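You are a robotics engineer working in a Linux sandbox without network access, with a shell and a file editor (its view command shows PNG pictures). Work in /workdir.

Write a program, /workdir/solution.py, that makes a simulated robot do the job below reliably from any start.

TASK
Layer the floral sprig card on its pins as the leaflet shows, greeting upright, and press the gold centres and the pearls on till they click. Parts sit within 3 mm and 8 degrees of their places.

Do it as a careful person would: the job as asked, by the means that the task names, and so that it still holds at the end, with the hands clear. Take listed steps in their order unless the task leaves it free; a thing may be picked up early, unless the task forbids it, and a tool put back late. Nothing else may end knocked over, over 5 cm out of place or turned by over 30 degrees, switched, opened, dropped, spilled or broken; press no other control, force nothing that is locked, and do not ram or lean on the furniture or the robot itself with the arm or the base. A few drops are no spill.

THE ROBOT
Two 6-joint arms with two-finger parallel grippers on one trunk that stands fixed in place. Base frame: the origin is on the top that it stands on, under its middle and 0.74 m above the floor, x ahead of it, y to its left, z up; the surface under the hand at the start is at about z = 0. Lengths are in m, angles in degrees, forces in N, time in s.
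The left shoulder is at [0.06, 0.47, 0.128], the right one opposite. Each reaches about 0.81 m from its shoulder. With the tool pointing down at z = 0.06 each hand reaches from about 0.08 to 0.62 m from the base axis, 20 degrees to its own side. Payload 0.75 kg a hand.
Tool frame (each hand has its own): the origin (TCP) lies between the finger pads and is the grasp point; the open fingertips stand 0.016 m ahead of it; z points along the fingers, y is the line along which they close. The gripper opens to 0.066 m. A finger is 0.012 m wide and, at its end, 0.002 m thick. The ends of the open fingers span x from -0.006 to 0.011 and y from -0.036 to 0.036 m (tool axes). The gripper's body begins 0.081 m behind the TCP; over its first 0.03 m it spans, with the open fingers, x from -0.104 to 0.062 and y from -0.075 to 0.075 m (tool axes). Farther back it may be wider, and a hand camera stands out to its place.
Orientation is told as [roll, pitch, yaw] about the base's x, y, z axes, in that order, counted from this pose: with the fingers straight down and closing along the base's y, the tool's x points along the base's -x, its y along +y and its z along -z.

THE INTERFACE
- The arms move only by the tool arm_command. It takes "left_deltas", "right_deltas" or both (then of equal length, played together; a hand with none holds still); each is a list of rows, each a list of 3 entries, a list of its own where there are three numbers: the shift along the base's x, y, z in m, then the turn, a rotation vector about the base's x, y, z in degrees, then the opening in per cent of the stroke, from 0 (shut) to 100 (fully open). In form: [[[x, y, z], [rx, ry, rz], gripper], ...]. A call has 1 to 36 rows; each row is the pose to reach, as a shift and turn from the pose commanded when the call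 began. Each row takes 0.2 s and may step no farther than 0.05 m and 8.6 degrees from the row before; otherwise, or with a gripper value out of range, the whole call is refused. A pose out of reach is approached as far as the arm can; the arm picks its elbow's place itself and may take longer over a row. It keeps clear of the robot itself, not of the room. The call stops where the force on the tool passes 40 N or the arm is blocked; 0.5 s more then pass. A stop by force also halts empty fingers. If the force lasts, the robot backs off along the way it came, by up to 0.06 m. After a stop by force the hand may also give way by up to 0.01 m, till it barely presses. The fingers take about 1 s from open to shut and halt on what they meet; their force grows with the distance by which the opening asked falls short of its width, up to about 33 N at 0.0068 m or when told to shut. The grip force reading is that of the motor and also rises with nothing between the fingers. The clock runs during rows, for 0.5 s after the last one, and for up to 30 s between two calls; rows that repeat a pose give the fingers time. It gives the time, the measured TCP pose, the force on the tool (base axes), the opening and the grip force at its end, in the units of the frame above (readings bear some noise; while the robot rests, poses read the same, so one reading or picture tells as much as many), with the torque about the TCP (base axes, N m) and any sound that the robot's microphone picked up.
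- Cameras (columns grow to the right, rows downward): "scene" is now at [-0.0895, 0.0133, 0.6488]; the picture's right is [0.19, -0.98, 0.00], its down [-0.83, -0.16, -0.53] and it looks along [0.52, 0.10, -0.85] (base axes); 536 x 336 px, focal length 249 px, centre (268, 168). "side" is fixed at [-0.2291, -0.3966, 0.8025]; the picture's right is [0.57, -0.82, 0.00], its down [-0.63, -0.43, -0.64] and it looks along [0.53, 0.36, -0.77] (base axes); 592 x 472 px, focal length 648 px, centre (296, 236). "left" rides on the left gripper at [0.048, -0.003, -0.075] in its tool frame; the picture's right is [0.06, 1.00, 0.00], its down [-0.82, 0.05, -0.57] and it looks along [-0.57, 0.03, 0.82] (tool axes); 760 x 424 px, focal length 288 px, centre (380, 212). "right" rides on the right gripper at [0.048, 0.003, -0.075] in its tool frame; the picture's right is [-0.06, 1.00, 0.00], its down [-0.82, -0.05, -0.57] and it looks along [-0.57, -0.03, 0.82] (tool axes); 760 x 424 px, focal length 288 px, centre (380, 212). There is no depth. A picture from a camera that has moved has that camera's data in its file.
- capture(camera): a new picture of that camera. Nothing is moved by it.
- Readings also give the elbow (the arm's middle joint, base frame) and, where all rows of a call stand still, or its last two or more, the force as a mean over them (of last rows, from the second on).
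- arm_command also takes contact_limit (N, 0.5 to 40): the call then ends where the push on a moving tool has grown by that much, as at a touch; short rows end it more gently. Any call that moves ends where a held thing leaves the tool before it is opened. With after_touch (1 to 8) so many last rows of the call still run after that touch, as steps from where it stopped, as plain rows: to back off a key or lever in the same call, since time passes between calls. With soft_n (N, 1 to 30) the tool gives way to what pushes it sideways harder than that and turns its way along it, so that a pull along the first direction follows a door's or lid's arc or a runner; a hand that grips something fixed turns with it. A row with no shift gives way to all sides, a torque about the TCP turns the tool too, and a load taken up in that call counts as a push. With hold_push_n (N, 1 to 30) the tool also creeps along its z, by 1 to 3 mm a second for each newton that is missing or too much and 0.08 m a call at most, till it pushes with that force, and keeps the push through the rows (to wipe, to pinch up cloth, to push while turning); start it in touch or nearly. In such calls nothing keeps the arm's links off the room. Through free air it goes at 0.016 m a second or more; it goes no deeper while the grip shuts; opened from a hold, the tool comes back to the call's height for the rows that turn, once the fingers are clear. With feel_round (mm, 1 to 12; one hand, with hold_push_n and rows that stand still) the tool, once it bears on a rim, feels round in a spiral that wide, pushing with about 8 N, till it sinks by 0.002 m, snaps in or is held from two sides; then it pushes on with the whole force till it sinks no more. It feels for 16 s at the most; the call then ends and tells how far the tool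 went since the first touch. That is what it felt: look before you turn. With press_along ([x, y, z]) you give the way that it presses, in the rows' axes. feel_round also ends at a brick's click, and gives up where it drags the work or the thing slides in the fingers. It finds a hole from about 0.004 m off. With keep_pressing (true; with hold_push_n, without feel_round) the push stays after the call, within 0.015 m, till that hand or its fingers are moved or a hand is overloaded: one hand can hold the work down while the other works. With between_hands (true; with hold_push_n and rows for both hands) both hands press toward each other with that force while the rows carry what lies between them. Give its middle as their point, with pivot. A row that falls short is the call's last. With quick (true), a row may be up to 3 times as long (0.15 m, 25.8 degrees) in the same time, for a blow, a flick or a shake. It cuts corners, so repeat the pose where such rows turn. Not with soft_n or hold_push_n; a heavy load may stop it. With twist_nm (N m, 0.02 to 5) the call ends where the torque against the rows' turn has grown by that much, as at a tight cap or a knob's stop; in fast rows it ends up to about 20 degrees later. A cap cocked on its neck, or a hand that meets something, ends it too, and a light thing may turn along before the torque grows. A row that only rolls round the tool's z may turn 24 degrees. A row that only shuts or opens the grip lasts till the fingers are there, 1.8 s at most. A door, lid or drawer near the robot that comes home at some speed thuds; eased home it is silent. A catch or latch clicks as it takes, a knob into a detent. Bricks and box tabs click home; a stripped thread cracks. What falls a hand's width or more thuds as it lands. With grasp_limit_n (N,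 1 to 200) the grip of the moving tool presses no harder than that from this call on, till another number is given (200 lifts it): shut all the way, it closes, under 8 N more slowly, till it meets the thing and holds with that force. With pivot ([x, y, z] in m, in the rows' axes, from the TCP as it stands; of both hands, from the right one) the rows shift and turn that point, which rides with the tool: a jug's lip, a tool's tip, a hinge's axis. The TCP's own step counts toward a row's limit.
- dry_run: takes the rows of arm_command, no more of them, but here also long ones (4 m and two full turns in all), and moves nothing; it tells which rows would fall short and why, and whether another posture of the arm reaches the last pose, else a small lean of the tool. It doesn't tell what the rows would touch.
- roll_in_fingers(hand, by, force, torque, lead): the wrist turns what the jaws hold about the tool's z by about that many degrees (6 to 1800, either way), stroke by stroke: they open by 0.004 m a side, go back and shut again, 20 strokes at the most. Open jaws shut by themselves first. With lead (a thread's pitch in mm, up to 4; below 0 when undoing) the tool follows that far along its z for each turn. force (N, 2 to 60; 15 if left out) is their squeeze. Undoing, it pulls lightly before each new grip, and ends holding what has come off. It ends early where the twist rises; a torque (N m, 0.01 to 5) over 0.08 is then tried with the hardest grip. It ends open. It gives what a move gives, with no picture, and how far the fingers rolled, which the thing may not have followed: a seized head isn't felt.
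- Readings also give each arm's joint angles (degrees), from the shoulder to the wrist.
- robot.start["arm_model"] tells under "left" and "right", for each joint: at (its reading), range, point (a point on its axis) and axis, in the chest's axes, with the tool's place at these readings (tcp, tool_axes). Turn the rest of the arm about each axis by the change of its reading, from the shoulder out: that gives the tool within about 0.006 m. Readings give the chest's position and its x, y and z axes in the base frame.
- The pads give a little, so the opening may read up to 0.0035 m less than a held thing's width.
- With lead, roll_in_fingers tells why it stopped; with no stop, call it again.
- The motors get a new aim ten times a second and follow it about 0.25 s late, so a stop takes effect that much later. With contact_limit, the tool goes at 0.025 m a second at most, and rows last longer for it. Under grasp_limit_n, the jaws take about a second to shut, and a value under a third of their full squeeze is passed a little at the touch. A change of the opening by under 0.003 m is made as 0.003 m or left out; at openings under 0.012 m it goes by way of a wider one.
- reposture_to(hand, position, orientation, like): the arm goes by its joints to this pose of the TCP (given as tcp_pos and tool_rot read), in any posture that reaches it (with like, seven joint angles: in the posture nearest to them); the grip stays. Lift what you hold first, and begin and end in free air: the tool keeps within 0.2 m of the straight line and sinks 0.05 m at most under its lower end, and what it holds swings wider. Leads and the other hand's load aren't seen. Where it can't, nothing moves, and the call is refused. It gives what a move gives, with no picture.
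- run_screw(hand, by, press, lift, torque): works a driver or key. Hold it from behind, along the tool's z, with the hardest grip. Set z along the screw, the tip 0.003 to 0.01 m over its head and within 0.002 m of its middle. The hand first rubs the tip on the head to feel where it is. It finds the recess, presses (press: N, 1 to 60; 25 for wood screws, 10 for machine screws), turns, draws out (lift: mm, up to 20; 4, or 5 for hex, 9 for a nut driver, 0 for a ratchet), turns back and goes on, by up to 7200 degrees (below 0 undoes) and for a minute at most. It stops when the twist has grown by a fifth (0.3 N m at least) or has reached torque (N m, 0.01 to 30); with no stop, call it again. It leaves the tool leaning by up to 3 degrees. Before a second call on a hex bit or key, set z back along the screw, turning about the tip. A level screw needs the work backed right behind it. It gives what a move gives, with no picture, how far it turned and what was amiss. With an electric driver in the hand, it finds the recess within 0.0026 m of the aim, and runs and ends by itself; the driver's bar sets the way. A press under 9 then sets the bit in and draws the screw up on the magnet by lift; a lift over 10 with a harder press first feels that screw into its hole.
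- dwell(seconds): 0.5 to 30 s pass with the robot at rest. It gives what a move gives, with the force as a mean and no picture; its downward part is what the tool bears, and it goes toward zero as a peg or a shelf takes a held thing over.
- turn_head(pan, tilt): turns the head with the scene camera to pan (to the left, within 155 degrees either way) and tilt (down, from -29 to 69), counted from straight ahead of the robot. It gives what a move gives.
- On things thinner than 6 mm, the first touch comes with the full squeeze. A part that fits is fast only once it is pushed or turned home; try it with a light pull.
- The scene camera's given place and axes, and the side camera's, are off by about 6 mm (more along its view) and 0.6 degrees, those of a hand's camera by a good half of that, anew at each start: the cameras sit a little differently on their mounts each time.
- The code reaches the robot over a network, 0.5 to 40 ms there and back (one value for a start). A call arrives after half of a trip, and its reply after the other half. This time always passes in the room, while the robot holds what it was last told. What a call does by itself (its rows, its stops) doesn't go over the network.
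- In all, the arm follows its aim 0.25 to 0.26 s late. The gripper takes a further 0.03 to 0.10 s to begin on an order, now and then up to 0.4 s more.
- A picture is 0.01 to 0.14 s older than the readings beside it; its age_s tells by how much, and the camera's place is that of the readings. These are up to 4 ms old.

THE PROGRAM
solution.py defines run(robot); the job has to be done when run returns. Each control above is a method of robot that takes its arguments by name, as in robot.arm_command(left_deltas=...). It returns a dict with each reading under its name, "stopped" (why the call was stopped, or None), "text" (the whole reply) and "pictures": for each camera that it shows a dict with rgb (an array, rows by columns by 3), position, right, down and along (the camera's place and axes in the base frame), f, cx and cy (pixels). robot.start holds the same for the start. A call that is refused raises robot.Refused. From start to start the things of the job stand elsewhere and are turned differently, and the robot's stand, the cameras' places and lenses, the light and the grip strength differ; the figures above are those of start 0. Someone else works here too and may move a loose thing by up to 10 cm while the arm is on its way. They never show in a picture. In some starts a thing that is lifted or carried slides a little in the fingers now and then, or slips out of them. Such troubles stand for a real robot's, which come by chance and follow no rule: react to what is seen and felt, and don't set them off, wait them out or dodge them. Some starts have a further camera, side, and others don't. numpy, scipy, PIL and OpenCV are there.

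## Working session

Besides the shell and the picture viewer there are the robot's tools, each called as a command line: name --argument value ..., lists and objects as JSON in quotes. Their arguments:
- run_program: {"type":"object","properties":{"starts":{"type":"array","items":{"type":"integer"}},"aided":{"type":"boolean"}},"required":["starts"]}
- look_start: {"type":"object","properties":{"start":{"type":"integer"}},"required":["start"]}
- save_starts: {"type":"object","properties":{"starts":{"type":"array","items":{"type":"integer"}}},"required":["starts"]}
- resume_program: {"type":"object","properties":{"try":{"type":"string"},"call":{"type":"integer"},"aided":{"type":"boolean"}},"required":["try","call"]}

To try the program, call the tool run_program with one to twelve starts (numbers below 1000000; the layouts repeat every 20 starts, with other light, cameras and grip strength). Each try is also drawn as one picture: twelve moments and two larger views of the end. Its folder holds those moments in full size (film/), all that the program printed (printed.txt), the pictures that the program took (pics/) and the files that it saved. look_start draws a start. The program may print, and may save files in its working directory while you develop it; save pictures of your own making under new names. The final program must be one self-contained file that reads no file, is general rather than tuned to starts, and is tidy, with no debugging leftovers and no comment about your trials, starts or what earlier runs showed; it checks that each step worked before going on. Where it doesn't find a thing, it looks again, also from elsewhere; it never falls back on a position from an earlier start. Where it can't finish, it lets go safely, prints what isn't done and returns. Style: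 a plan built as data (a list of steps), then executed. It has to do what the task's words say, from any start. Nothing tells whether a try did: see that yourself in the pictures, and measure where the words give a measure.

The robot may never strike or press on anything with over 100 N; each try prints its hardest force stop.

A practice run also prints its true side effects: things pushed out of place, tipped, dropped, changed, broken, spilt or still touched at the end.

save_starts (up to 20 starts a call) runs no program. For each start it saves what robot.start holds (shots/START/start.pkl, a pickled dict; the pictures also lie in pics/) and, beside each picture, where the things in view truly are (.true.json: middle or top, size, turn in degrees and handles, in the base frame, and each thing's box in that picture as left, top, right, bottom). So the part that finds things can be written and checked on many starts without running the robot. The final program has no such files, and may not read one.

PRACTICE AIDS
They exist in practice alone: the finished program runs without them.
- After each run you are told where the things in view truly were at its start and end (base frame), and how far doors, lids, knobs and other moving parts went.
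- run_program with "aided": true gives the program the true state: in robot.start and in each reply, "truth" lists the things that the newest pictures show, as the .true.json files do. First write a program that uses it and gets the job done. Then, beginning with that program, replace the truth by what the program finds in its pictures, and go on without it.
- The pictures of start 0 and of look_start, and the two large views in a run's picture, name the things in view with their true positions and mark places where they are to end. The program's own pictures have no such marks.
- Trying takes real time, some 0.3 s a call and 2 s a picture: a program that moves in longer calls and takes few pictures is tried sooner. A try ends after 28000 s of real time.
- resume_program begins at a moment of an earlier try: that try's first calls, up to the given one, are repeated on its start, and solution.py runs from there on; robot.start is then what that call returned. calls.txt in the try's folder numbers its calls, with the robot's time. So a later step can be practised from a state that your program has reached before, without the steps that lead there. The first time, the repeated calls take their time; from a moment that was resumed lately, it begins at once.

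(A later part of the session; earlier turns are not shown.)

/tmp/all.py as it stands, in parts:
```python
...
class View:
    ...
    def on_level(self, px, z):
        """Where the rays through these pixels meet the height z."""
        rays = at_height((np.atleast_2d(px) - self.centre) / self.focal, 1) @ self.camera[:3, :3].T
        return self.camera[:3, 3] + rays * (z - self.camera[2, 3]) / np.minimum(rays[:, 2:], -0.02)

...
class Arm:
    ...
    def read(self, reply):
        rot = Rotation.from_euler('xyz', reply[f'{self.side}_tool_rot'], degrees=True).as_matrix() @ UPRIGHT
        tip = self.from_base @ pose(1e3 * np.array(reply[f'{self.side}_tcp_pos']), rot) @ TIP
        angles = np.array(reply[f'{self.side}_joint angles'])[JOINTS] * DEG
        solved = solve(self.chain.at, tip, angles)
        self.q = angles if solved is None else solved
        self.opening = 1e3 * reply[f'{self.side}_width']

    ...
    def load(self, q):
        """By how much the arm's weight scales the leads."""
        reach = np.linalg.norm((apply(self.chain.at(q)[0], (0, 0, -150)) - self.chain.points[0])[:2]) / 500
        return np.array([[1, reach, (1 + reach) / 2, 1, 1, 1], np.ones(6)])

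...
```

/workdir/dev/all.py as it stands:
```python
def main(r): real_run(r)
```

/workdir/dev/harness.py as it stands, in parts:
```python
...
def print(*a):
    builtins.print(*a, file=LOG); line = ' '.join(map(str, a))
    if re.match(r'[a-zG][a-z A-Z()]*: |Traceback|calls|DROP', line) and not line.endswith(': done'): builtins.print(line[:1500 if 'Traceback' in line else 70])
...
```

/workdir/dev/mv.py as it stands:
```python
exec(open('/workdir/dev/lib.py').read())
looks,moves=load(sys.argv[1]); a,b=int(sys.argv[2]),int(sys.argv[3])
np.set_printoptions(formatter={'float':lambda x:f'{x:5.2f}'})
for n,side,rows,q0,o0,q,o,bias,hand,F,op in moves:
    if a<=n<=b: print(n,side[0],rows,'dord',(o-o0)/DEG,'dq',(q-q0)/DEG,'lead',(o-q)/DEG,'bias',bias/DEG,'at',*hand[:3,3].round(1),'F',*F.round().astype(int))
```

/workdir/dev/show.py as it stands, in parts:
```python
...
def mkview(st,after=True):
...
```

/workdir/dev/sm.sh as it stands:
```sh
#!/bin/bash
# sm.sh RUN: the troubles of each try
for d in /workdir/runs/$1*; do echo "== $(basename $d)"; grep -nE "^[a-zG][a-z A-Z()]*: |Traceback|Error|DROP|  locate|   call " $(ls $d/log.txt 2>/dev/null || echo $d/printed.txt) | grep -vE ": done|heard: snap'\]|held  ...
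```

```bash
cd /workdir; dev/sm.sh 029_start26 260; dev/sm.sh 029_start35 260; dev/sm.sh 029_start23 260
```

```text
== 029_start26
53:DROP stem [ 3. 21. 38.]
54:stem: staged
63:stem: it has to be taken anew
71:   locate stem [-190.   85.] False truth [([-1.0, 0.0, 18.0], 0.0, 0, [0.016, 0.019])] cpu 1
76:   locate stem [ 7. 18.] True [ 1.7 20.7 16.3] up [ 0. -0.  1.] yaw 0 (0.1, 0.1) truth [([-1.0, 0.0, 18.0], 0.0, 0, [0.016, 0.019])] cpu 1
108:DROP leaves 3 [-41.   2.  38.]
109:leaves (pink pin): staged
116:leaves (pink pin): the right arm cannot reach [-40.  40.  62.]
122:leaves (pink pin): the right arm cannot reach [-35.  43.  62.]
129:   locate leaves 3 [-40.   6.] True [-43.4   5.   19.2] up [-0.02  0.    1.  ] yaw 110 (1, 3) truth [([-44.0, 4.0, 20.0], -70.0, 0, [0.019, 0.022]), ([295.0, 47.0, 22.0], 0.0, 0, [0.021, 0.024]), ([295.0, -41.0, 22.0], 0.0, 0, [0.021, 0.024])] cpu 9
161:DROP leaves 2 [ 1. 21. 40.]
162:leaves (orange pin): staged
171:   locate leaves 2 [ 0. 21.] True [ 2.4 21.4 16.3] up [ 0. -0.  1.] yaw 84 (0.1, 0.1) truth [([-42.0, 4.0, 20.0], -72.0, 0, [0.019, 0.022]), ([3.0, 20.0, 20.0], 264.0, 0, [0.019, 0.022]), ([295.0, -41.0, 22.0], 0.0, 0, [0.021, 0.024])] cpu 8
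224:DROP large pink [60. 17. 62.]
225:large pink (pink pin): staged
233:   locate large pink [58. 16.] False truth [([120.0, 28.0, 14.0], 0.0, 0, [0.009, 0.019])] cpu 3
237:   locate large pink [119.  29.] True [118.3  29.    9. ] up [-0.  0.  1.] yaw 0 (0.1, 0.1) truth [([120.0, 28.0, 14.0], 0.0, 0, [0.009, 0.019])] cpu 3
268:DROP large orange [219. -41.  51.]
269:large orange (orange pin): staged
276:   locate large orange [218. -42.] True [215.6 -41.5  21.2] up [0.01 0.   1.  ] yaw 0 (1, 3) truth [([217.0, -42.0, 26.0], 0.0, 0, [0.021, 0.031])] cpu 3
309:DROP large yellow [45.  7. 43.]
310:large yellow (yellow pin): staged
318:   locate large yellow [45.  8.] True [45.9  8.1 20.8] up [ 0.02 -0.    1.  ] yaw 30 (1, 3) truth [([48.0, 8.0, 26.0], 30.0, 0, [0.021, 0.031])] cpu 2
350:DROP small pink [-42.   7.  42.]
351:small pink (pink pin): staged
361:small pink (pink pin): it has to be taken anew
370:   locate small pink [ 20. 105.] False truth [([-42.0, 5.0, 29.0], 35.0, 0, [0.025, 0.034])] cpu 2
378:small pink (pink pin): it was not found
384:   locate small pink [ 20. 105.] False truth [([-42.0, 5.0, 29.0], 35.0, 0, [0.025, 0.034])] cpu 2
392:small pink (pink pin): it was not found
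393:Gave up: small pink (pink pin) failed 4 times. Not done: small pink (pink pin), small orange (orange pin), small yellow (yellow pin), centre (pink pin), centre (orange pin), centre (yellow pin), banner, pearl (left pin), pearl (right pin).
== 029_start35
58:stem: it missed its pins
87:DROP leaves 3 [263. 123.  62.]
88:leaves (pink pin): staged
97:   locate leaves 3 [262. 123.] False truth [([296.0, 113.0, 10.0], 3.0, 180, [0.009, 0.012]), ([295.0, 47.0, 22.0], 0.0, 0, [0.021, 0.024]), ([295.0, -41.0, 22.0], 0.0, 0, [0.021, 0.024])] cpu 8
101:   locate leaves 3 [296. 113.] True [295.5 112.9   9. ] up [0. 0. 1.] yaw 3 (0.1, 0.1) truth [([296.0, 113.0, 10.0], 3.0, 180, [0.009, 0.012]), ([295.0, 47.0, 22.0], 0.0, 0, [0.021, 0.024]), ([295.0, -41.0, 22.0], 0.0, 0, [0.021, 0.024])] cpu 8
108:leaves (pink pin): the fingers missed it
121:leaves (pink pin): it is not in the fingers
128:   locate leaves 3 [292. 125.] True [295.9 112.5   9. ] up [ 0. -0.  1.] yaw 3 (0.1, 0.1) truth [([297.0, 107.0, 10.0], 2.0, 180, [0.009, 0.012]), ([295.0, 41.0, 22.0], 0.0, 0, [0.021, 0.024]), ([295.0, -47.0, 22.0], 0.0, 0, [0.021, 0.024])] cpu 9
135:leaves (pink pin): the fingers missed it
146:leaves (pink pin): the fingers missed it
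157:leaves (pink pin): the fingers missed it
168:leaves (pink pin): the fingers missed it
179:leaves (pink pin): the fingers missed it
188:leaves (pink pin): it is not where it was
196:   locate leaves 3 [297. 108.] True [299.1 101.   11.6] up [-0.01 -0.07  1.  ] yaw 7 (1, 3) truth [([299.0, 94.0, 10.0], 7.0, 180, [0.009, 0.012]), ([296.0, 20.0, 22.0], -2.0, 0, [0.021, 0.024]), ([293.0, -68.0, 22.0], -2.0, 0, [0.021, 0.024])] cpu 9
203:leaves (pink pin): the fingers missed it
214:leaves (pink pin): the fingers missed it
226:leaves (pink pin): the fingers missed it
237:leaves (pink pin): the fingers missed it
248:leaves (pink pin): the fingers missed it
259:leaves (pink pin): the fingers missed it
264:Gave up: leaves (pink pin) failed 15 times. Not done: leaves (pink pin), leaves (orange pin), leaves (yellow pin), large pink (pink pin), large orange (orange pin), large yellow (yellow pin), small pink (pink pin), small orange (orange pin), small yellow (
== 029_start23
76:DROP leaves 3 [-42.   3.  63.]
77:leaves (pink pin): staged
85:   locate leaves 3 [-43.   4.] True [-15.4  16.   19.4] up [0.04 0.12 0.99] yaw 114 (1, 3) truth [([-16.0, 16.0, 20.0], -66.0, 5, [0.016, 0.024]), ([295.0, 47.0, 22.0], 0.0, 0, [0.021, 0.024]), ([295.0, -41.0, 22.0], 0.0, 0, [0.021, 0.024])] cpu 8
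165:DROP large pink [-44.   6.  44.]
166:large pink (pink pin): staged
175:large pink (pink pin): it has to be taken anew
183:   locate large pink [-10. 105.] False truth [([-41.0, 3.0, 35.0], -3.0, 30, [0.015, 0.054])] cpu 3
189:   locate large pink [-22.  -6.] False truth [([-41.0, 3.0, 35.0], -3.0, 30, [0.015, 0.054])] cpu 3
194:   locate large pink [-50.  -7.] True [-43.3   5.7  30.2] up [ 0.27 -0.43  0.86] yaw 65 (1, 3) truth [([-41.0, 3.0, 35.0], -3.0, 30, [0.015, 0.054])] cpu 3
204:large pink (pink pin): it is not in the fingers
211:   locate large pink [-42.   9.] True [-43.1   5.1  21. ] up [-0.02  0.    1.  ] yaw -15 (1, 3) truth [([-42.0, 4.0, 26.0], -15.0, 0, [0.021, 0.031])] cpu 3
221:large pink (pink pin): it is not in the fingers
228:   locate large pink [-48.   7.] True [-42.7   5.3  20.6] up [0. 0. 1.] yaw 60 (1, 3) truth [([-42.0, 4.0, 26.0], -12.0, 0, [0.022, 0.031])] cpu 3
264:large pink (pink pin): it is not in the fingers
271:   locate large pink [-43.   6.] True [-42.8   5.   20.7] up [0. 0. 1.] yaw 54 (1, 3) truth [([-42.0, 4.0, 26.0], -18.0, 0, [0.021, 0.031])] cpu 3
281:large pink (pink pin): it is not in the fingers
288:   locate large pink [-47.   6.] True [-43.1   5.2  20.4] up [0. 0. 1.] yaw 69 (1, 3) truth [([-42.0, 4.0, 26.0], -3.0, 0, [0.022, 0.031])] cpu 3
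298:large pink (pink pin): it is not in the fingers
305:   locate large pink [-48.   6.] True [-42.8   5.2  20.7] up [0.01 0.   1.  ] yaw 4 (1, 3) truth [([-42.0, 5.0, 26.0], 4.0, 0, [0.021, 0.031])] cpu 3
339:DROP large orange [ 2. 22. 42.]
340:large orange (orange pin): staged
350:large orange (orange pin): it has to be taken anew
359:   locate large orange [ 10. 105.] False truth [([3.0, 21.0, 26.0], 18.0, 0, [0.022, 0.031])] cpu 3
365:   locate large orange [-9. 17.] True [ 2.3 21.1 21.1] up [ 0.01 -0.    1.  ] yaw 18 (1, 3) truth [([3.0, 21.0, 26.0], 18.0, 0, [0.022, 0.031])] cpu 3
378:large orange (orange pin): it has to be taken anew
386:   locate large orange [  0. 105.] True [  2.4 101.2   9. ] up [0. 0. 1.] yaw 27 (0.1, 0.1) truth [([3.0, 100.0, 14.0], -45.0, 0, [0.009, 0.019])] cpu 3
418:DROP large yellow [116.  55.  62.]
419:large yellow (yellow pin): staged
426:   locate large yellow [116.  56.] False truth [([179.0, 103.0, 14.0], 8.0, 0, [0.009, 0.019])] cpu 3
432:   locate large yellow [178. 104.] True [178.6 103.7   9. ] up [ 0. -0.  1.] yaw 8 (0.1, 0.1) truth [([179.0, 103.0, 14.0], 8.0, 0, [0.009, 0.019])] cpu 3
463:DROP small pink [136. -36.  64.]
464:small pink (pink pin): staged
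471:   locate small pink [136. -37.] True [144.7 -40.3  21. ] up [ 0.02 -0.    1.  ] yaw -2 (1, 3) truth [([146.0, -41.0, 25.0], -2.0, 0, [0.021, 0.03])] cpu 3
504:DROP small orange [ 3. 20. 53.]
505:small orange (orange pin): staged
512:   locate small orange [ 2. 20.] False truth [([21.0, 38.0, 23.0], 43.0, 39, [0.009, 0.037])] cpu 2
516:   locate small orange [23. 38.] True [19.7 36.1 16. ] up [0.13 0.3  0.94] yaw 46 (1, 3) truth [([21.0, 38.0, 23.0], 43.0, 39, [0.009, 0.037])] cpu 2
565:DROP centre 1 [-112.  132.   61.]
566:centre (pink pin): staged
573:   locate centre 1 [-113.  132.] True [-124.4  155.8    9. ] up [-0.  0.  1.] yaw -1 (0.1, 0.1) truth [([-100.0, 102.0, 16.0], 0.0, 0, [0.009, 0.023]), ([-124.0, 155.0, 16.0], 249.0, 0, [0.009, 0.023]), ([80.0, 156.0, 16.0], 251.0, 0, [0.009, 0.023])] cpu 
661:DROP banner [  1. -44.  34.]
662:banner: staged
671:banner: it has to be taken anew
677:   locate banner [ 10. 105.] False truth [([0.0, -43.0, 19.0], 0.0, 0, [0.016, 0.021])] cpu 1
686:   locate banner [ -4. -44.] True [  0.8 -42.   16.3] up [-0.  0.  1.] yaw 0 (0.1, 0.1) truth [([0.0, -43.0, 19.0], 0.0, 0, [0.016, 0.021])] cpu 1
717:pearl (left pin): the fingers missed it
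730:DROP pearl 1 [ 54. 177.  39.]
731:pearl (left pin): staged
740:pearl (left pin): it has to be taken anew
746:   locate pearl 1 [ 80. 135.] True [ 52.5 176.4   9. ] up [-0. -0.  1.] yaw -2 (0.1, 0.1) truth [([53.0, 175.0, 15.0], 206.0, 0, [0.009, 0.021])] cpu 4
```

```bash
cd /workdir; dev/sm.sh 029_start22 260; dev/sm.sh 029_start29 260; dev/sm.sh 029_start32 260; cat dev/lib.py; dev/sm.sh 028 120
```

```text
== 029_start22
53:DROP stem [-6. 23. 62.]
54:stem: staged
61:   locate stem [-5. 22.] False truth [([-75.0, 34.0, 16.0], 0.0, 7, [0.009, 0.023])] cpu 1
66:   locate stem [-74.  54.] False truth [([-75.0, 34.0, 16.0], 0.0, 7, [0.009, 0.023])] cpu 1
76:stem: it was not found
82:   locate stem [-5. 22.] False truth [([-75.0, 34.0, 16.0], 0.0, 7, [0.009, 0.023])] cpu 1
86:   locate stem [-74.  54.] False truth [([-75.0, 34.0, 16.0], 0.0, 7, [0.009, 0.023])] cpu 1
93:stem: it was not found
94:Gave up: stem failed 3 times. Not done: stem, leaves (pink pin), leaves (orange pin), leaves (yellow pin), large pink (pink pin), large orange (orange pin), large yellow (yellow pin), small pink (pink pin), small orange (orange pin), small yellow (yellow pi
== 029_start29
55:DROP stem [ 3. 21. 39.]
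56:stem: staged
64:   locate stem [ 3. 22.] True [ 1.3 21.1 16.3] up [ 0. -0.  1.] yaw 0 (0.1, 0.1) truth [([-1.0, 1.0, 18.0], 0.0, 0, [0.016, 0.019])] cpu 1
96:DROP leaves 3 [177.  91.  64.]
97:leaves (pink pin): staged
106:leaves (pink pin): it is not in the fingers
114:   locate leaves 3 [-44.   6.] False truth [([234.0, 108.0, 10.0], -1.0, 0, [0.009, 0.012]), ([295.0, 47.0, 22.0], 0.0, 0, [0.021, 0.024]), ([295.0, -41.0, 22.0], 0.0, 0, [0.021, 0.024])] cpu 9
130:   locate leaves 3 [235. 109.] False truth [([234.0, 108.0, 10.0], -1.0, 0, [0.009, 0.012]), ([295.0, 47.0, 22.0], 0.0, 0, [0.021, 0.024]), ([295.0, -41.0, 22.0], 0.0, 0, [0.021, 0.024])] cpu 9
131:leaves (pink pin): it was not found
137:   locate leaves 3 [-44.   6.] False truth [([234.0, 108.0, 10.0], -1.0, 0, [0.009, 0.012]), ([295.0, 47.0, 22.0], 0.0, 0, [0.021, 0.024]), ([295.0, -41.0, 22.0], 0.0, 0, [0.021, 0.024])] cpu 9
150:   locate leaves 3 [235. 109.] False truth [([234.0, 108.0, 10.0], -1.0, 0, [0.009, 0.012]), ([295.0, 47.0, 22.0], 0.0, 0, [0.021, 0.024]), ([295.0, -41.0, 22.0], 0.0, 0, [0.021, 0.024])] cpu 9
151:leaves (pink pin): it was not found
152:Gave up: leaves (pink pin) failed 4 times. Not done: leaves (pink pin), leaves (orange pin), leaves (yellow pin), large pink (pink pin), large orange (orange pin), large yellow (yellow pin), small pink (pink pin), small orange (orange pin), small yellow (y
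== 029_start32
95:DROP leaves 2 [296.  48.  46.]
96:leaves (orange pin): staged
105:   locate leaves 2 [295.  48.] True [295.4  46.5  22.9] up [-0.03  0.13  0.99] yaw 0 (1, 3) truth [([-43.0, 4.0, 20.0], -71.0, 0, [0.019, 0.022]), ([295.0, 46.0, 22.0], 1.0, 0, [0.021, 0.024]), ([295.0, -42.0, 22.0], 0.0, 0, [0.021, 0.024])] cpu 9
158:DROP large pink [-42.   6.  43.]
159:large pink (pink pin): staged
167:   locate large pink [-43.   6.] False truth [([-44.0, -1.0, 36.0], -13.0, 58, [0.008, 0.064])] cpu 3
171:   locate large pink [-47.  -3.] False truth [([-44.0, -1.0, 36.0], -13.0, 58, [0.008, 0.064])] cpu 3
176:   locate large pink [-16.  -3.] False truth [([-44.0, -1.0, 36.0], -13.0, 58, [0.008, 0.064])] cpu 3
181:large pink (pink pin): it was not found
187:   locate large pink [-43.   6.] False truth [([-44.0, -1.0, 36.0], -13.0, 58, [0.008, 0.064])] cpu 3
191:   locate large pink [-46.  -3.] False truth [([-44.0, -1.0, 36.0], -13.0, 58, [0.008, 0.064])] cpu 3
196:   locate large pink [-20.  -3.] False truth [([-44.0, -1.0, 36.0], -13.0, 58, [0.008, 0.064])] cpu 3
201:large pink (pink pin): it was not found
202:Gave up: large pink (pink pin) failed 3 times. Not done: large pink (pink pin), large orange (orange pin), large yellow (yellow pin), small pink (pink pin), small orange (orange pin), small yellow (yellow pin), centre (pink pin), centre (orange pin), centr
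import sys,pickle,json,time,glob,os; sys.path.insert(0,'/workdir/dev')
exec(compile(''.join(open(f).read() for f in sorted(glob.glob('/workdir/src/[a-y]_*.py'))),'/tmp/all.py','exec')); open('/tmp/all.py','w').write(''.join(open(f).read() for f in sorted(glob.glob('/workdir/src/[a-y]_*.py'))))
from ld import sheet,load,plot
np.set_printoptions(precision=2,suppress=True,linewidth=220,legacy='1.25')
def draw(view,things,zoom=1):
    im=view.rgb.copy(); im[view.free<.5]*=np.array([1,1,1.6]); im=cv2.resize(np.clip(im,0,255).astype(np.uint8),None,fx=zoom,fy=zoom,interpolation=cv2.INTER_CUBIC)
    for t in things:
        if t.pose is None: continue
        for p in view.project(apply(t.pose,t.shape.outline(view.eye(t.pose))[0])):
            if abs(p).max()<2000: cv2.circle(im,tuple(np.round(((p+.5)*zoom-.5)*16).astype(int)),10,(0,255,255),-1,cv2.LINE_AA,4)
    return im
== 028_start22
== 028_start23
268:centre (pink pin): it is not where it was
== 028_start24
== 028_start26
== 028_start29
402:pearl (right pin): it is not where it was
== 028_start30
107:leaves (orange pin): it sits askew
276:small orange (orange pin): it was not found
287:small orange (orange pin): it was not found
288:Gave up: small orange (orange pin) failed 3 times. Not done: small orange (orange pin), small yellow (yellow pin), c
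== 028_start32
== 028_start34
419:pearl (right pin): it is not where it was
== 028_start35
== 028_start36
```

```bash
cd /workdir; sed -n 100,146p runs/029_start35/log.txt | cut -c1-230; sed -n 705,730p runs/029_start35/../029_start23/log.txt | cut -c1-230
```

```text
  look 40 call 144 r at [279. 138.  91.] innov [-0.29  0.09  0.2 ] hits 212 / 222
   locate leaves 3 [296. 113.] True [295.5 112.9   9. ] up [0. 0. 1.] yaw 3 (0.1, 0.1) truth [([296.0, 113.0, 10.0], 3.0, 180, [0.009, 0.012]), ([295.0, 47.0, 22.0], 0.0, 0, [0.021, 0.024]), ([295.0, -41.0, 22.0], 0.0, 0, [0.021, 
 grasp leaves 3 right at [295.5 112.9   9. ] yaw 3 lean 18 width 13.8
  look 41 call 146 r at [295. 113.  46.] innov [ 0.05 -0.04  0.04] hits 360 / 397
   examine leaves 3 True 94 96 moved [0. 0. 0.] to [295.5 113.    9. ] [-0.   0.   2.7]
  look 42 call 148 r at [295. 120.  23.] innov [-0.32 -0.08  0.15] hits 233 / 256
  settle False xy [6.8 9.7 9.6 9.5 9.5] z [-11.9 -12.  -12.2 -11.8 -12. ] rot [-0.9 -0.8  0.5] F [ 3.  1. 23.]
  squeezed (6, 9.35) opening 10.1 pinch 1.8
leaves (pink pin): the fingers missed it
  TROUBLE truth [([296.0, 113.0, 10.0], 3.0, 180, [0.009, 0.012]), ([295.0, 47.0, 22.0], 0.0, 0, [0.021, 0.024]), ([295.0, -41.0, 22.0], 0.0, 0, [0.021, 0.024])]
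CHECKPOINT 157 step 2 clock 235.8
  settle False xy [0.  2.5 3.4 2.7 2.6 2.9 2.8 3.5 3.  2.9 2.9] z [21.4 17.4 15.7 12.1  8.9  6.4  4.4  1.6  1.8  1.8  1.8] rot [-0.8 -1.2  0.8] F [-2.  2. -1.]
CHECKPOINT 168 step 2 clock 246.7
 grasp leaves 3 right at [295.5 112.9   9. ] yaw 3 lean 18 width 13.8
  look 43 call 170 r at [296. 112.  40.] innov [-0.14  2.87  0.14] hits 302 / 362
   examine leaves 3 True 93 96 moved [ 0.1 -0.1  0. ] to [295.7 112.7   9. ] [-0.   0.   2.6]
  look 44 call 172 r at [295. 119.  22.] innov [-0.13  1.52  0.11] hits 215 / 258
  settle False xy [ 7.  10.4 11.7 11.2 11.8] z [-11.  -10.9 -10.8 -10.7 -11.1] rot [-0.8 -0.8  0.2] F [ 1.  4. 20.]
  squeezed (6, 9.35) opening 10.6 pinch 2.6
  settle False xy [0.  1.7 3.5 3.1 3.  2.8] z [8.  5.  1.5 1.4 1.6 1.4] rot [ 0.1 -0.4 -0.6] F [-5.  7. -2.]
  look 45 call 187 r at [292. 124.  51.] innov [0.51 1.   0.53] hits 65 / 299 grip [-3.53  0.   13.26] is [292.05 124.49  37.6 ] [-0.8  0.9  2.8] 3 86
leaves (pink pin): it is not in the fingers
  TROUBLE truth [([297.0, 107.0, 10.0], 2.0, 180, [0.009, 0.012]), ([295.0, 41.0, 22.0], 0.0, 0, [0.021, 0.024]), ([295.0, -47.0, 22.0], 0.0, 0, [0.021, 0.024])]
CHECKPOINT 187 step 2 clock 268.5
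  look 46 call 188 r at [292. 125.  52.] innov [-0.03  0.47  0.21] hits 94 / 300 grip [-3.53  0.   13.26] is [292.01 124.97  37.8 ] [-0.7  0.9  2.8] 4 86
CHECKPOINT 188 step 2 clock 268.5
  look 47 call 190 r at [321. 105.  89.] innov [-0.53  3.14 -0.43] hits 482 / 501
  look 48 call 192 r at [263. 138.  87.] innov [-1.11  2.24  0.1 ] hits 339 / 368
   locate leaves 3 [292. 125.] True [295.9 112.5   9. ] up [ 0. -0.  1.] yaw 3 (0.1, 0.1) truth [([297.0, 107.0, 10.0], 2.0, 180, [0.009, 0.012]), ([295.0, 41.0, 22.0], 0.0, 0, [0.021, 0.024]), ([295.0, -47.0, 22.0], 0.0, 0, [0.02
 grasp leaves 3 right at [295.9 112.5   9. ] yaw 3 lean 18 width 13.8
  look 49 call 194 r at [296. 109.  43.] innov [-0.04  1.29 -0.06] hits 305 / 374
   examine leaves 3 True 92 96 moved [ 0.  -0.1  0. ] to [295.9 112.2   9.1] [-0.   0.   2.4]
  look 50 call 196 r at [295. 115.  23.] innov [0.08 1.09 0.27] hits 204 / 262
  settle False xy [2.9 7.7 7.8 8.2 8.1] z [-12.  -11.9 -11.6 -11.9 -11.8] rot [-1.  -1.2  0.5] F [-4.  7. 28.]
  squeezed (6, 9.35) opening 8.6 pinch 0.7
leaves (pink pin): the fingers missed it
  TROUBLE truth [([297.0, 107.0, 10.0], 2.0, 180, [0.009, 0.012]), ([295.0, 41.0, 22.0], 0.0, 0, [0.021, 0.024]), ([295.0, -47.0, 22.0], 0.0, 0, [0.021, 0.024])]
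CHECKPOINT 204 step 2 clock 298.0
  settle True xy [0.  1.5 1.8 2.  2.  1.8 2.1 1.5] z [21.8 18.9 16.3 13.  11.   7.1  4.4  2.2] rot [-1.  -1.5 -0.6] F [-7.  8. -5.]
CHECKPOINT 212 step 2 clock 306.2
 grasp leaves 3 right at [295.9 112.1   9.1] yaw 2 lean 18 width 13.8
  look 51 call 214 r at [295. 111.  40.] innov [-0.01  1.48  0.03] hits 280 / 370
   examine leaves 3 True 93 96 moved [ 0.1 -0.1  0. ] to [296.  111.9   9.1] [-0.   0.   2.2]
  look 52 call 216 r at [294. 118.  21.] innov [-0.06  1.46  0.03] hits 195 / 259
  settle False xy [ 7.3 11.1 11.3 10.9 10.9] z [-10.6 -10.5 -10.5 -10.4 -10.6] rot [-1.2 -0.6  0.1] F [-1.  7. 19.]
  squeezed (6, 9.35) opening 10.3 pinch 2.9
leaves (pink pin): the fingers missed it
  settle True xy [0.  1.1 1.5] z [6.  3.3 1. ] rot [-0.  -0.1  0. ] F [-6.  1. -5.]
  look 267 call 1081 r at [  3. -43.  51.] innov [-0.33  0.38  0.24] hits 726 / 870
   examine banner True 151 155 moved [-0.5 -0.3 -1. ] to [ -0.5 -42.3  15.3] [ 0.1 -0.6 -0.1]
PLACED banner [-0.5 -0.3 -1. ] -0.1 truth [([1.0, -43.0, 19.0], 0.0, 0, [0.016, 0.021])]
banner: done
CHECKPOINT 1081 step 15 clock 1458.0
 grasp pearl 1 right at [ 50.9 177.    9. ] yaw 94 lean 6 width 11.8
  look 268 call 1083 r at [ 51. 179.  48.] innov [-0.07  1.61  1.1 ] hits 724 / 1305
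   examine pearl 1 True 69 70 moved [-0.   0.1 -0. ] to [ 50.9 177.1   9. ] [-0.   0.  -5.8]
  look 269 call 1085 r at [ 44. 176.  22.] innov [ 0.86 -0.28 -0.68] hits 557 / 966
  settle False xy [6.5 7.4 7.1 7.2 7.9] z [-10.2 -10.5 -10.2 -10.6 -10.2] rot [-0.9 -1.2  0. ] F [-12.   7.  19.]
  squeezed (20, 5.300000000000001) opening 4.2 pinch 0.1
pearl (left pin): the fingers missed it
  TROUBLE truth [([51.0, 176.0, 15.0], 205.0, 0, [0.009, 0.021])]
CHECKPOINT 1091 step 15 clock 1478.9
  settle True xy [0.  2.1 2.7 2.  3.6 1.7 1.4] z [21.8 17.6 17.1 13.4  8.5  6.2  1.1] rot [-1.3 -1.2  0.1] F [-16.  13.  -2.]
CHECKPOINT 1098 step 15 clock 1486.0
 grasp pearl 1 right at [ 50.7 176.7   9. ] yaw 54 lean 0 width 11.8
   examine pearl 2 True 61 70 moved [0.5 0.1 0. ] to [112.5 166.1   9. ] [ 0.   0.  -2.8]
  look 270 call 1100 r at [ 55. 178.  39.] innov [-0.09  0.98  1.56] hits 787 / 1214
   examine pearl 1 True 63 70 moved [ 0.1  0.1 -0. ] to [ 50.8 176.9   9. ] [-0.   0.  -5.8]
  look 271 call 1102 r at [ 52. 179.  10.] innov [0.06 0.33 0.23] hits 296 / 437
  settle True xy [2.5 3.2 1.7 1.3 0.6] z [ 1.6  1.3 -0.1  0.4  0.9] rot [ 0.1 -0.3  0.6] F [-11.  10.  -1.]
  squeezed (20, 5.300000000000001) opening 11.0 pinch 18.3
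  settle True xy [0.  0.5 0.9] z [8.  3.7 1.2] rot [-0.   0.  -0.1] F [-2.  2. -8.]
DROP pearl 1 [ 54. 177.  39.]
```

```bash
cd /workdir; sed -n 53,70p runs/029_start22/log.txt | cut -c1-200;  sed -n 96,131p runs/029_start29/log.txt | cut -c1-200; sed -n 108,129p runs/029_start26/log.txt | cut -c1-200
```

```text
DROP stem [-6. 23. 62.]
stem: staged
  TROUBLE truth [([-235.0, 114.0, 52.0], 0.0, 0, [0.051, 0.054])]
CHECKPOINT 83 step 1 clock 131.4
  look 22 call 84 l at [-6. 22. 63.] innov [ 0.04 -0.49  0.46] hits 294 / 501 grip [-0.88  0.07 -1.7 ] is [-4.75 22.35 64.66] [ 0.   0.4 -0.2] 0 185
CHECKPOINT 84 step 1 clock 131.4
  look 23 call 87 l at [-37.  13.  90.] innov [ 0.19 -0.21 -0.27] hits 574 / 649
  look 24 call 89 l at [23. 32. 89.] innov [-0.26  0.74  0.07] hits 499 / 531
   locate stem [-5. 22.] False truth [([-75.0, 34.0, 16.0], 0.0, 7, [0.009, 0.023])] cpu 1
  look 25 call 91 l at [ -8.  22. 129.] innov [-0.73 -0.49 -0.28] hits 360 / 428
   examine pearl 1 True 62 70 moved [-0.3  0.5  0. ] to [-65.3 177.6   9. ] [-0.  -0.  -5.7]
  look 26 call 93 l at [-105.   72.   91.] innov [ 0.28 -0.63  0.35] hits 507 / 661
  look 27 call 95 l at [-49.  38.  91.] innov [-0.35  0.36  0.  ] hits 539 / 635
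   locate stem [-74.  54.] False truth [([-75.0, 34.0, 16.0], 0.0, 7, [0.009, 0.023])] cpu 1
  look 28 call 97 l at [-171.   45.  130.] innov [-0.16 -0.06 -0.63] hits 299 / 355
   examine large pink True 121 125 moved [2.1 1.4 0. ] to [216.1  47.1  21. ] [-0. -0. -0.]
   examine small yellow True 65 65 moved [-0.1  0.1 -0. ] to [145.   47.2  21. ] [0.  0.  0.1]
  look 29 call 102 r at [169.  45. 130.] innov [-0.59  0.61  0.28] hits 556 / 605
DROP leaves 3 [177.  91.  64.]
leaves (pink pin): staged
  TROUBLE truth [([296.0, 134.0, 49.0], -1.0, 1, [0.048, 0.051]), ([295.0, 47.0, 22.0], 0.0, 0, [0.021, 0.024]), ([295.0, -41.0, 22.0], 0.0, 0, [0.021, 0.024])]
CHECKPOINT 161 step 2 clock 234.1
   examine large yellow False 0 0 moved [0. 0. 0.] to [215.8 135.4  21. ] [ 0.   0.  -0.2]
   examine small yellow True 57 62 moved [-0.   0.3  0. ] to [145.2  47.4  21. ] [0.  0.  0.2]
   examine centre 3 True 57 57 moved [ 1.3  0.3 -0. ] to [ 83.  160.7   9. ] [-0.   0.  -5.7]
  look 38 call 162 r at [177.  91.  64.] innov [ 0.33  0.36 -0.11] hits 214 / 312 grip [ 0.75  0.02 -1.69] is [178.13  91.    66.12] [  0.9   0.2 -25.2] 0 85
CHECKPOINT 162 step 2 clock 234.1
  look 39 call 165 r at [-44.   6.  40.] innov [0.2  0.8  0.23] hits 360 / 473 grip [ 0.75  0.02 -1.69] is [-43.66   5.68  42.02] [  0.2   0.  -71.7] 1 80
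leaves (pink pin): it is not in the fingers
  TROUBLE truth [([234.0, 108.0, 10.0], -1.0, 0, [0.009, 0.012]), ([295.0, 47.0, 22.0], 0.0, 0, [0.021, 0.024]), ([295.0, -41.0, 22.0], 0.0, 0, [0.021, 0.024])]
CHECKPOINT 165 step 2 clock 239.8
  look 40 call 166 r at [-44.   6.  40.] innov [ 0.01 -0.03 -0.04] hits 360 / 474 grip [ 0.75  0.02 -1.69] is [-43.65   5.65  41.97] [  0.2   0.  -71.7] 2 80
  settle True xy [0.  0.1 0.5 0.8] z [ 6.   5.8  2.7 -1.2] rot [-0.1 -0.7  0. ] F [-18.   4.  -2.]
CHECKPOINT 170 step 2 clock 244.0
  look 41 call 172 r at [-18. -17.  89.] innov [-0.04  0.25  0.13] hits 688 / 735
  look 42 call 174 r at [-66.  27.  92.] innov [-0.46 -0.69 -0.03] hits 491 / 525
   locate leaves 3 [-44.   6.] False truth [([234.0, 108.0, 10.0], -1.0, 0, [0.009, 0.012]), ([295.0, 47.0, 22.0], 0.0, 0, [0.021, 0.024]), ([295.0, -41.0, 22.0], 0.0, 0, [0.021, 0.024])] cpu 9
  look 43 call 178 l at [-45.   7. 130.] innov [-1.54  0.69 -0.4 ] hits 588 / 679
  look 44 call 180 l at [-170.   45.  130.] innov [-0.18  0.61 -0.07] hits 425 / 502
  look 45 call 182 l at [-170.  -44.  130.] innov [-0.34  0.02 -0.43] hits 335 / 369
  look 46 call 185 l at [-169.  133.  131.] innov [ 0.42 -0.32  0.47] hits 212 / 221
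   examine large pink True 121 125 moved [ 0.5  2.7 -0. ] to [215.9  47.4  21. ] [ 0.   0.  -0.1]
  look 47 call 189 r at [169.  45. 131.] innov [ 0.47 -0.08 -0.67] hits 747 / 817
   examine large orange True 81 85 moved [0.5 0.2 0. ] to [215.9 -40.6  21. ] [-0. -0. -0.]
  look 48 call 191 r at [172. -44. 129.] innov [-0.28  0.22 -0.42] hits 464 / 494
   examine large yellow False 0 0 moved [0. 0. 0.] to [215.8 135.4  21. ] [ 0.   0.  -0.2]
  look 49 call 194 r at [171. 135. 131.] innov [ 0.18 -0.13 -0.73] hits 299 / 305
   examine large yellow False 0 0 moved [0. 0. 0.] to [215.8 135.4  21. ] [ 0.   0.  -0.2]
  look 50 call 196 r at [258.  84.  91.] innov [-0.69  0.53  0.35] hits 384 / 401
   examine large yellow False 0 0 moved [0. 0. 0.] to [215.8 135.4  21. ] [ 0.   0.  -0.2]
   examine pearl 2 True 70 70 moved [-0.9 -0.   0. ] to [167.6 177.1   9. ] [ 0.   0.  -2.9]
  look 51 call 198 r at [213. 130.  91.] innov [-0.14  0.14  0.23] hits 452 / 466
   locate leaves 3 [235. 109.] False truth [([234.0, 108.0, 10.0], -1.0, 0, [0.009, 0.012]), ([295.0, 47.0, 22.0], 0.0, 0, [0.021, 0.024]), ([295.0, -41.0, 22.0], 0.0, 0, [0.021, 0.024])] cpu 9
leaves (pink pin): it was not found
DROP leaves 3 [-41.   2.  38.]
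leaves (pink pin): staged
  TROUBLE truth [([-42.0, 4.0, 42.0], -72.0, 1, [0.041, 0.044]), ([295.0, 47.0, 22.0], 0.0, 0, [0.021, 0.024]), ([295.0, -41.0, 22.0], 0.0, 0, [0.021, 0.024])]
CHECKPOINT 166 step 2 clock 251.7
  look 44 call 167 r at [-41.   1.  37.] innov [-0.07  0.1  -0.07] hits 455 / 539 grip [-2.5   0.1   2.91] is [-42.11   3.62  34.4 ] [  0.5  10.1 -71.7] 32 77
  settle True xy [0.  0.9 1.1] z [6.7 4.8 0.3] rot [-0.  -0.4  0. ] F [-16.   5.  -3.]
CHECKPOINT 169 step 2 clock 253.8
  look 45 call 172 r at [-42.   7.  45.] innov [ 0.74 -0.06 -0.77] hits 289 / 371 grip [-2.06 -0.13  7.79] is [-42.05   6.66  37.32] [ -2.   23.1 113.7] 32 81
leaves (pink pin): the right arm cannot reach [-40.  40.  62.]
  TROUBLE truth [([-44.0, 4.0, 20.0], -70.0, 0, [0.019, 0.022]), ([295.0, 47.0, 22.0], 0.0, 0, [0.021, 0.024]), ([295.0, -41.0, 22.0], 0.0, 0, [0.021, 0.024])]
CHECKPOINT 173 step 2 clock 265.7
  look 46 call 174 r at [-41.   7.  45.] innov [-0.1   0.12  0.24] hits 301 / 379 grip [-1.61 -0.24  7.89] is [-40.83   6.79  36.55] [  0.7  22.  117.2] 29 82
  settle True xy [0.  0.5 1. ] z [6.  2.6 1.2] rot [ 0.  -0.1  0. ] F [-3. -0. -7.]
CHECKPOINT 176 step 2 clock 267.7
leaves (pink pin): the right arm cannot reach [-35.  43.  62.]
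  TROUBLE truth [([-44.0, 4.0, 20.0], -70.0, 0, [0.019, 0.022]), ([295.0, 47.0, 22.0], 0.0, 0, [0.021, 0.024]), ([295.0, -41.0, 22.0], 0.0, 0, [0.021, 0.024])]
CHECKPOINT 176 step 2 clock 267.7
  look 47 call 177 r at [-40.   7.  50.] innov [0.04 0.13 0.53] hits 304 / 390 grip [-1.61 -0.24  7.89] is [-39.92   6.45  41.87] [  0.8  22.  117.2] 22 82
CHECKPOINT 177 step 2 clock 267.7
  look 48 call 179 r at [-31.  40.  90.] innov [ 0.48 -0.07 -1.08] hits 627 / 721
  look 49 call 181 r at [-48. -23.  90.] innov [-0.05 -0.19 -0.03] hits 313 / 386
   locate leaves 3 [-40.   6.] True [-43.4   5.   19.2] up [-0.02  0.    1.  ] yaw 110 (1, 3) truth [([-44.0, 4.0, 20.0], -70.0, 0, [0.019, 0.022]), ([295.0, 47.0, 22.0], 0.0, 0, [0.021, 0.024]), ([29
```

```bash
cd /workdir; python3 dev/show.py 029_start23 268 269 270 271 && cp v/s.png v/s1.png; python3 dev/show.py 029_start35 41 42 && cp v/s.png v/s2.png; python3 dev/mv.py 029_start23 1082 1092 | cut -c1-220
```

```text
1082 r 30 dord [-26.81 14.38 -22.15  4.11 11.16 -121.39] dq [-26.81 13.49 -22.91  4.07 11.62 -121.39] lead [-0.11 -0.56  0.22  0.12 -0.52 -0.14] bias [-0.00 -1.29 -0.43  0.09 -0.08  0.02] at 50.7 177.4 47.0 F -2 1 4
1084 r 4 dord [ 0.38  1.40  3.49  0.27 -4.70 -0.27] dq [ 0.51  1.05  2.95  0.63 -5.15 -0.13] lead [-0.24 -0.22  0.76 -0.24 -0.06 -0.28] bias [ 0.00 -1.31 -0.38  0.09 -0.08  0.02] at 43.4 176.1 22.9 F -3 2 7
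1086 r 5 dord [ 0.11  0.93 -0.83 -1.00  0.53  0.19] dq [ 0.40  0.17 -0.40 -0.73  0.38  0.02] lead [-0.52  0.54  0.33 -0.52  0.09 -0.10] bias [-0.10 -1.26 -0.28  0.09 -0.08 -0.01] at 43.5 175.1 22.5 F -7 5 16
1087 r 5 dord [-0.35 -0.40  1.47  0.48 -1.05  0.02] dq [-0.18 -0.54  1.05  0.43 -1.07 -0.19] lead [-0.69  0.69  0.74 -0.47  0.11  0.10] bias [-0.10 -1.16 -0.28 -0.16 -0.02 -0.01] at 43.8 175.1 22.2 F -4 2 15
1088 r 5 dord [ 0.42  0.42 -0.72 -1.37  0.45  0.95] dq [ 0.52  0.17 -0.44 -1.30  0.44  0.83] lead [-0.79  0.93  0.46 -0.53  0.12  0.22] bias [-0.20 -1.06 -0.21 -0.28  0.03 -0.01] at 43.7 175.1 22.6 F -5 1 16
1089 r 5 dord [-0.63  0.01  0.82  1.14 -0.35 -0.14] dq [-0.38 -0.18  0.43  1.15 -0.56 -0.08] lead [-1.03  1.12  0.85 -0.55  0.33  0.16] bias [-0.20 -0.96 -0.21 -0.38  0.07 -0.00] at 43.0 174.9 22.2 F -12 7 19
1090 r 4 dord [ 0.75 -1.56 -0.82  0.00 -0.04 -0.08] dq [-0.19  0.11 -0.10 -0.35  0.63  0.06] lead [-0.09 -0.55  0.12 -0.20 -0.34  0.02] bias [-0.21 -0.89 -0.21 -0.45  0.17 -0.00] at 46.5 175.9 21.8 F -2 2 5
1091 r 4 dord [-0.04  0.00 -0.10 -0.14  0.39  0.00] dq [ 0.01  0.03  0.02 -0.22  0.17 -0.06] lead [-0.14 -0.58  0.00 -0.12 -0.11  0.08] bias [-0.21 -0.89 -0.21 -0.45  0.17 -0.00] at 47.5 175.9 21.4 F 9 -8 1
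1092 r 3 dord [ 0.00  0.00  0.00 -0.22  0.17 -0.01] dq [ 0.22 -0.08 -0.03 -0.16 -0.16 -0.05] lead [-0.36 -0.49  0.03 -0.18  0.21  0.12] bias [-0.21 -0.89 -0.21 -0.45  0.17 -0.00] at 46.0 175.3 22.2 F -1 -1 3
```

View /workdir/v/s1.png

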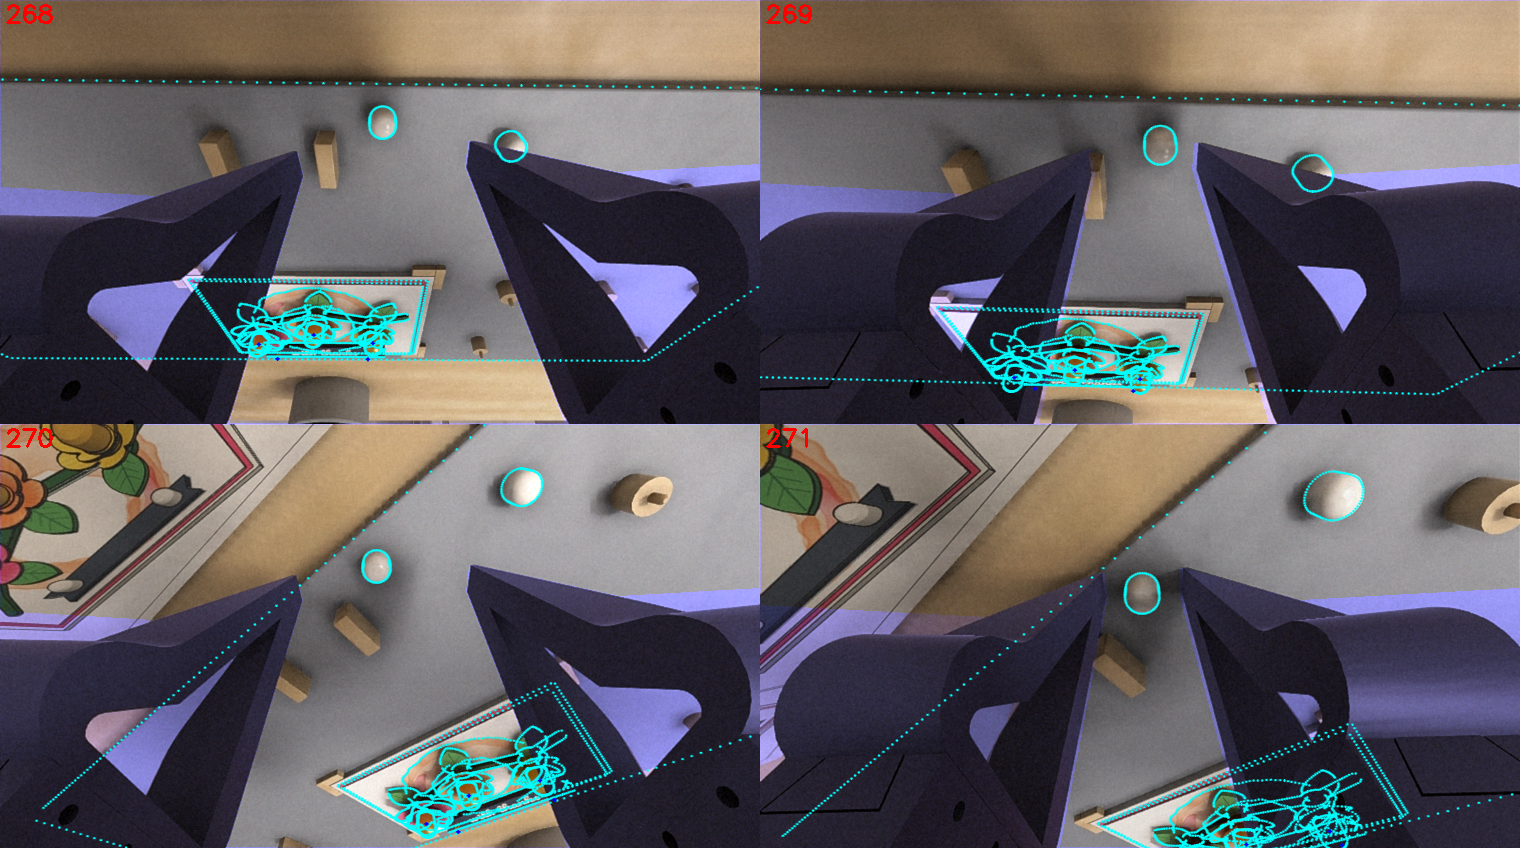

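View /workdir/v/s2.png

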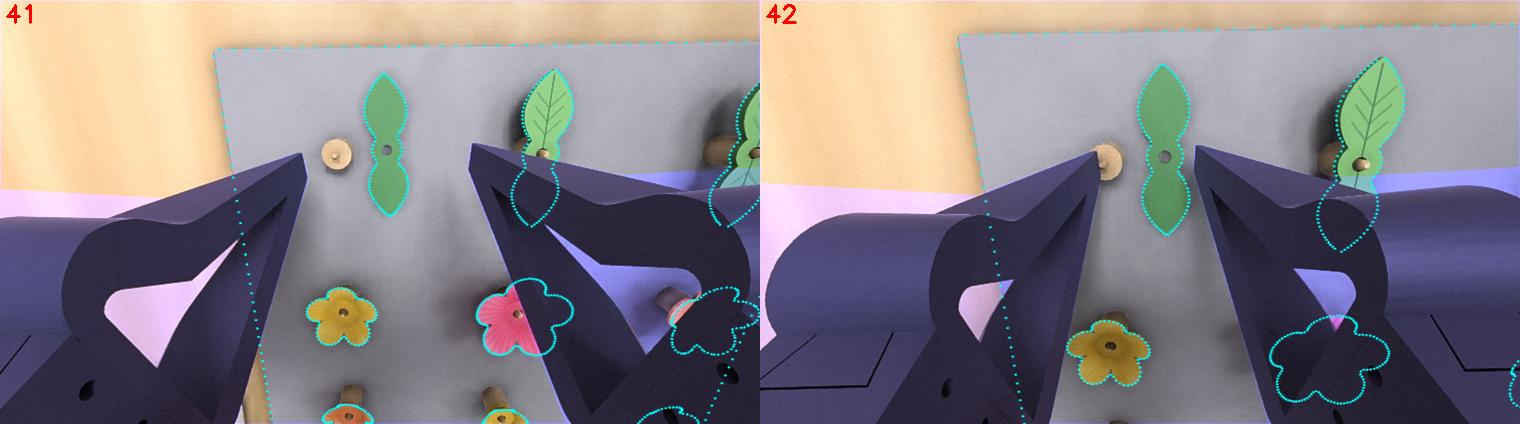

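```bash
cd /workdir; cat > dev/a7.py <<'E'
exec(open('/workdir/dev/show.py').read().split("if __name__")[0])
import re
Z=[];X=[];F=[]
for f in sorted(glob.glob('/workdir/runs/02[78]_*/log.txt')):
    L=open(f).read().split('\n')
    for i,l in enumerate(L):
        if l.startswith('  squeezed') and L[i-1].startswith('  settle'):
            m=re.match(r'  settle (\w+) xy \[(.*?)\] z \[(.*?)\]',L[i-1]); xy=np.array(m[2].split(),float); z=np.array(m[3].split(),float)
            Z.append((z[0],z[-1])); X.append((xy[0],xy[-1]))
            if z[0]<-8.5 or xy[0]>5 or xy[-1]>2 or abs(z[-1])>2: print(f[-19:-8],i,L[i-1][:120],l[:50])
Z=np.array(Z);X=np.array(X);print(len(Z),np.percentile(Z,[0,1,10,50,90,99,100],axis=0).T,np.percentile(X,[50,90,99,100],axis=0).T)
looks,_=load('029_start23')
v,T=mkview(looks[268])
print(v.on_level(np.array([(316,133),(337,133),(315,152),(338,152),(199,132),(222,128),(205,150),(230,148)]),23))
print(v.on_level(np.array([(318,187),(336,187)]),9))
v,T=mkview(looks[270])
print(v.on_level(np.array([(334,612-424),(350,603-424),(381,637-424),(366,650-424)]),23))
print(looks[5]['things']['banner'][0], looks[5]['things']['stem'][0], looks[5]['things']['panel'][0])
E
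python3 dev/a7.py; ls runs/029_start23 runs/029_start23/film | head -40
```

```text
runs/029_start23:
calls.txt
ck_1005.pkl
ck_1008.pkl
ck_1018.pkl
ck_105.pkl
ck_1081.pkl
ck_1091.pkl
ck_1098.pkl
ck_1112.pkl
ck_1114.pkl
ck_1123.pkl
ck_1173.pkl
ck_122.pkl
ck_123.pkl
ck_169.pkl
ck_201.pkl
ck_232.pkl
ck_252.pkl
ck_256.pkl
ck_266.pkl
ck_29.pkl
ck_311.pkl
ck_312.pkl
ck_339.pkl
ck_340.pkl
ck_360.pkl
ck_364.pkl
ck_376.pkl
ck_381.pkl
ck_399.pkl
ck_400.pkl
ck_429.pkl
ck_430.pkl
ck_448.pkl
ck_449.pkl
ck_493.pkl
ck_512.pkl
ck_515.pkl
ck_528.pklTraceback (most recent call last):
  File "/workdir/dev/a7.py", line 11, in <module>
    Z=np.array(Z);X=np.array(X);print(len(Z),np.percentile(Z,[0,1,10,50,90,99,100],axis=0).T,np.percentile(X,[50,90,99,100],axis=0).T)
                                             ~~~~~~~~~~~~~^^^^^^^^^^^^^^^^^^^^^^^^^^^^^^^^
    return _quantile_unchecked(
        a, q, axis, out, overwrite_input, method, keepdims, weights)
    return _ureduce(a,
                    func=_quantile_ureduce_func,
    ...<5 lines>...
                    overwrite_input=overwrite_input,
                    method=method)
    r = func(a, **kwargs)
    result = _quantile(arr,
                       quantiles=q,
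    ...<2 lines>...
                       out=out,
                       weights=wgt)
    slices_having_nans = np.isnan(arr[-1, ...])
                                  ~~~^^^^^^^^^
IndexError: index -1 is out of bounds for axis 0 with size 0
```

```bash
cd /workdir; ls runs/028_start22 | grep -v ck_; sed -i "s#02\[78\]_\*/log.txt#02[78]_*/printed.txt#" dev/a7.py; python3 dev/a7.py 2>&1 | tail -50
```

```text
calls.txt
data.pkl
film
film.png
pics
printed.txt
solution.py
start33/pri 395   settle False xy [1.  0.5 0.7 0.2 1.4] z [-5.4 -1.1  1.8 -1.2  2.1] rot [0.4 0.7 0.1] F [12. -9. -0.]   squeezed (8, 13.559999999999999) opening 17.4 pi
start24/pri 371   settle False xy [0.6 0.9 0.6 1.1 1. ] z [-6.6 -1.4  2.2  1.6 -2.7] rot [-0.2 -0.2  0.1] F [-6.  5. -4.]   squeezed (20, 5.300000000000001) opening 10.5 pi
243 [[-8.3  -7.66 -6.38 -4.6  -3.1  -1.43  0.5 ]
 [-2.7  -1.36 -0.8   0.1   0.8   1.46  2.1 ]] [[1.3  2.3  3.42 4.6 ]
 [0.6  0.9  1.36 1.9 ]]
[[ 22.76 176.45  23.  ]
 [ 31.66 176.55  23.  ]
 [ 21.1  167.37  23.  ]
 [ 31.33 167.48  23.  ]
 [-26.64 176.36  23.  ]
 [-16.29 178.27  23.  ]
 [-27.4  167.83  23.  ]
 [-16.02 168.94  23.  ]]
[[ 16.37 137.77   9.  ]
 [ 26.24 137.88   9.  ]]
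[[ 25.55 175.42  23.  ]
 [ 33.96 174.24  23.  ]
 [ 32.99 151.87  23.  ]
 [ 22.66 150.57  23.  ]]
[[  1.     0.02   0.     0.63]
 [ -0.02   1.     0.   157.64]
 [  0.     0.     1.    23.  ]
 [  0.     0.     0.     1.  ]] [[   1.     -0.     -0.   -230.32]
 [   0.      1.      0.    136.68]
 [   0.     -0.      1.     21.  ]
 [   0.      0.      0.      1.  ]] [[   1.     -0.      0.   -230.17]
 [   0.      1.      0.     -9.92]
 [   0.      0.      1.     23.  ]
 [   0.      0.      0.      1.  ]]
```

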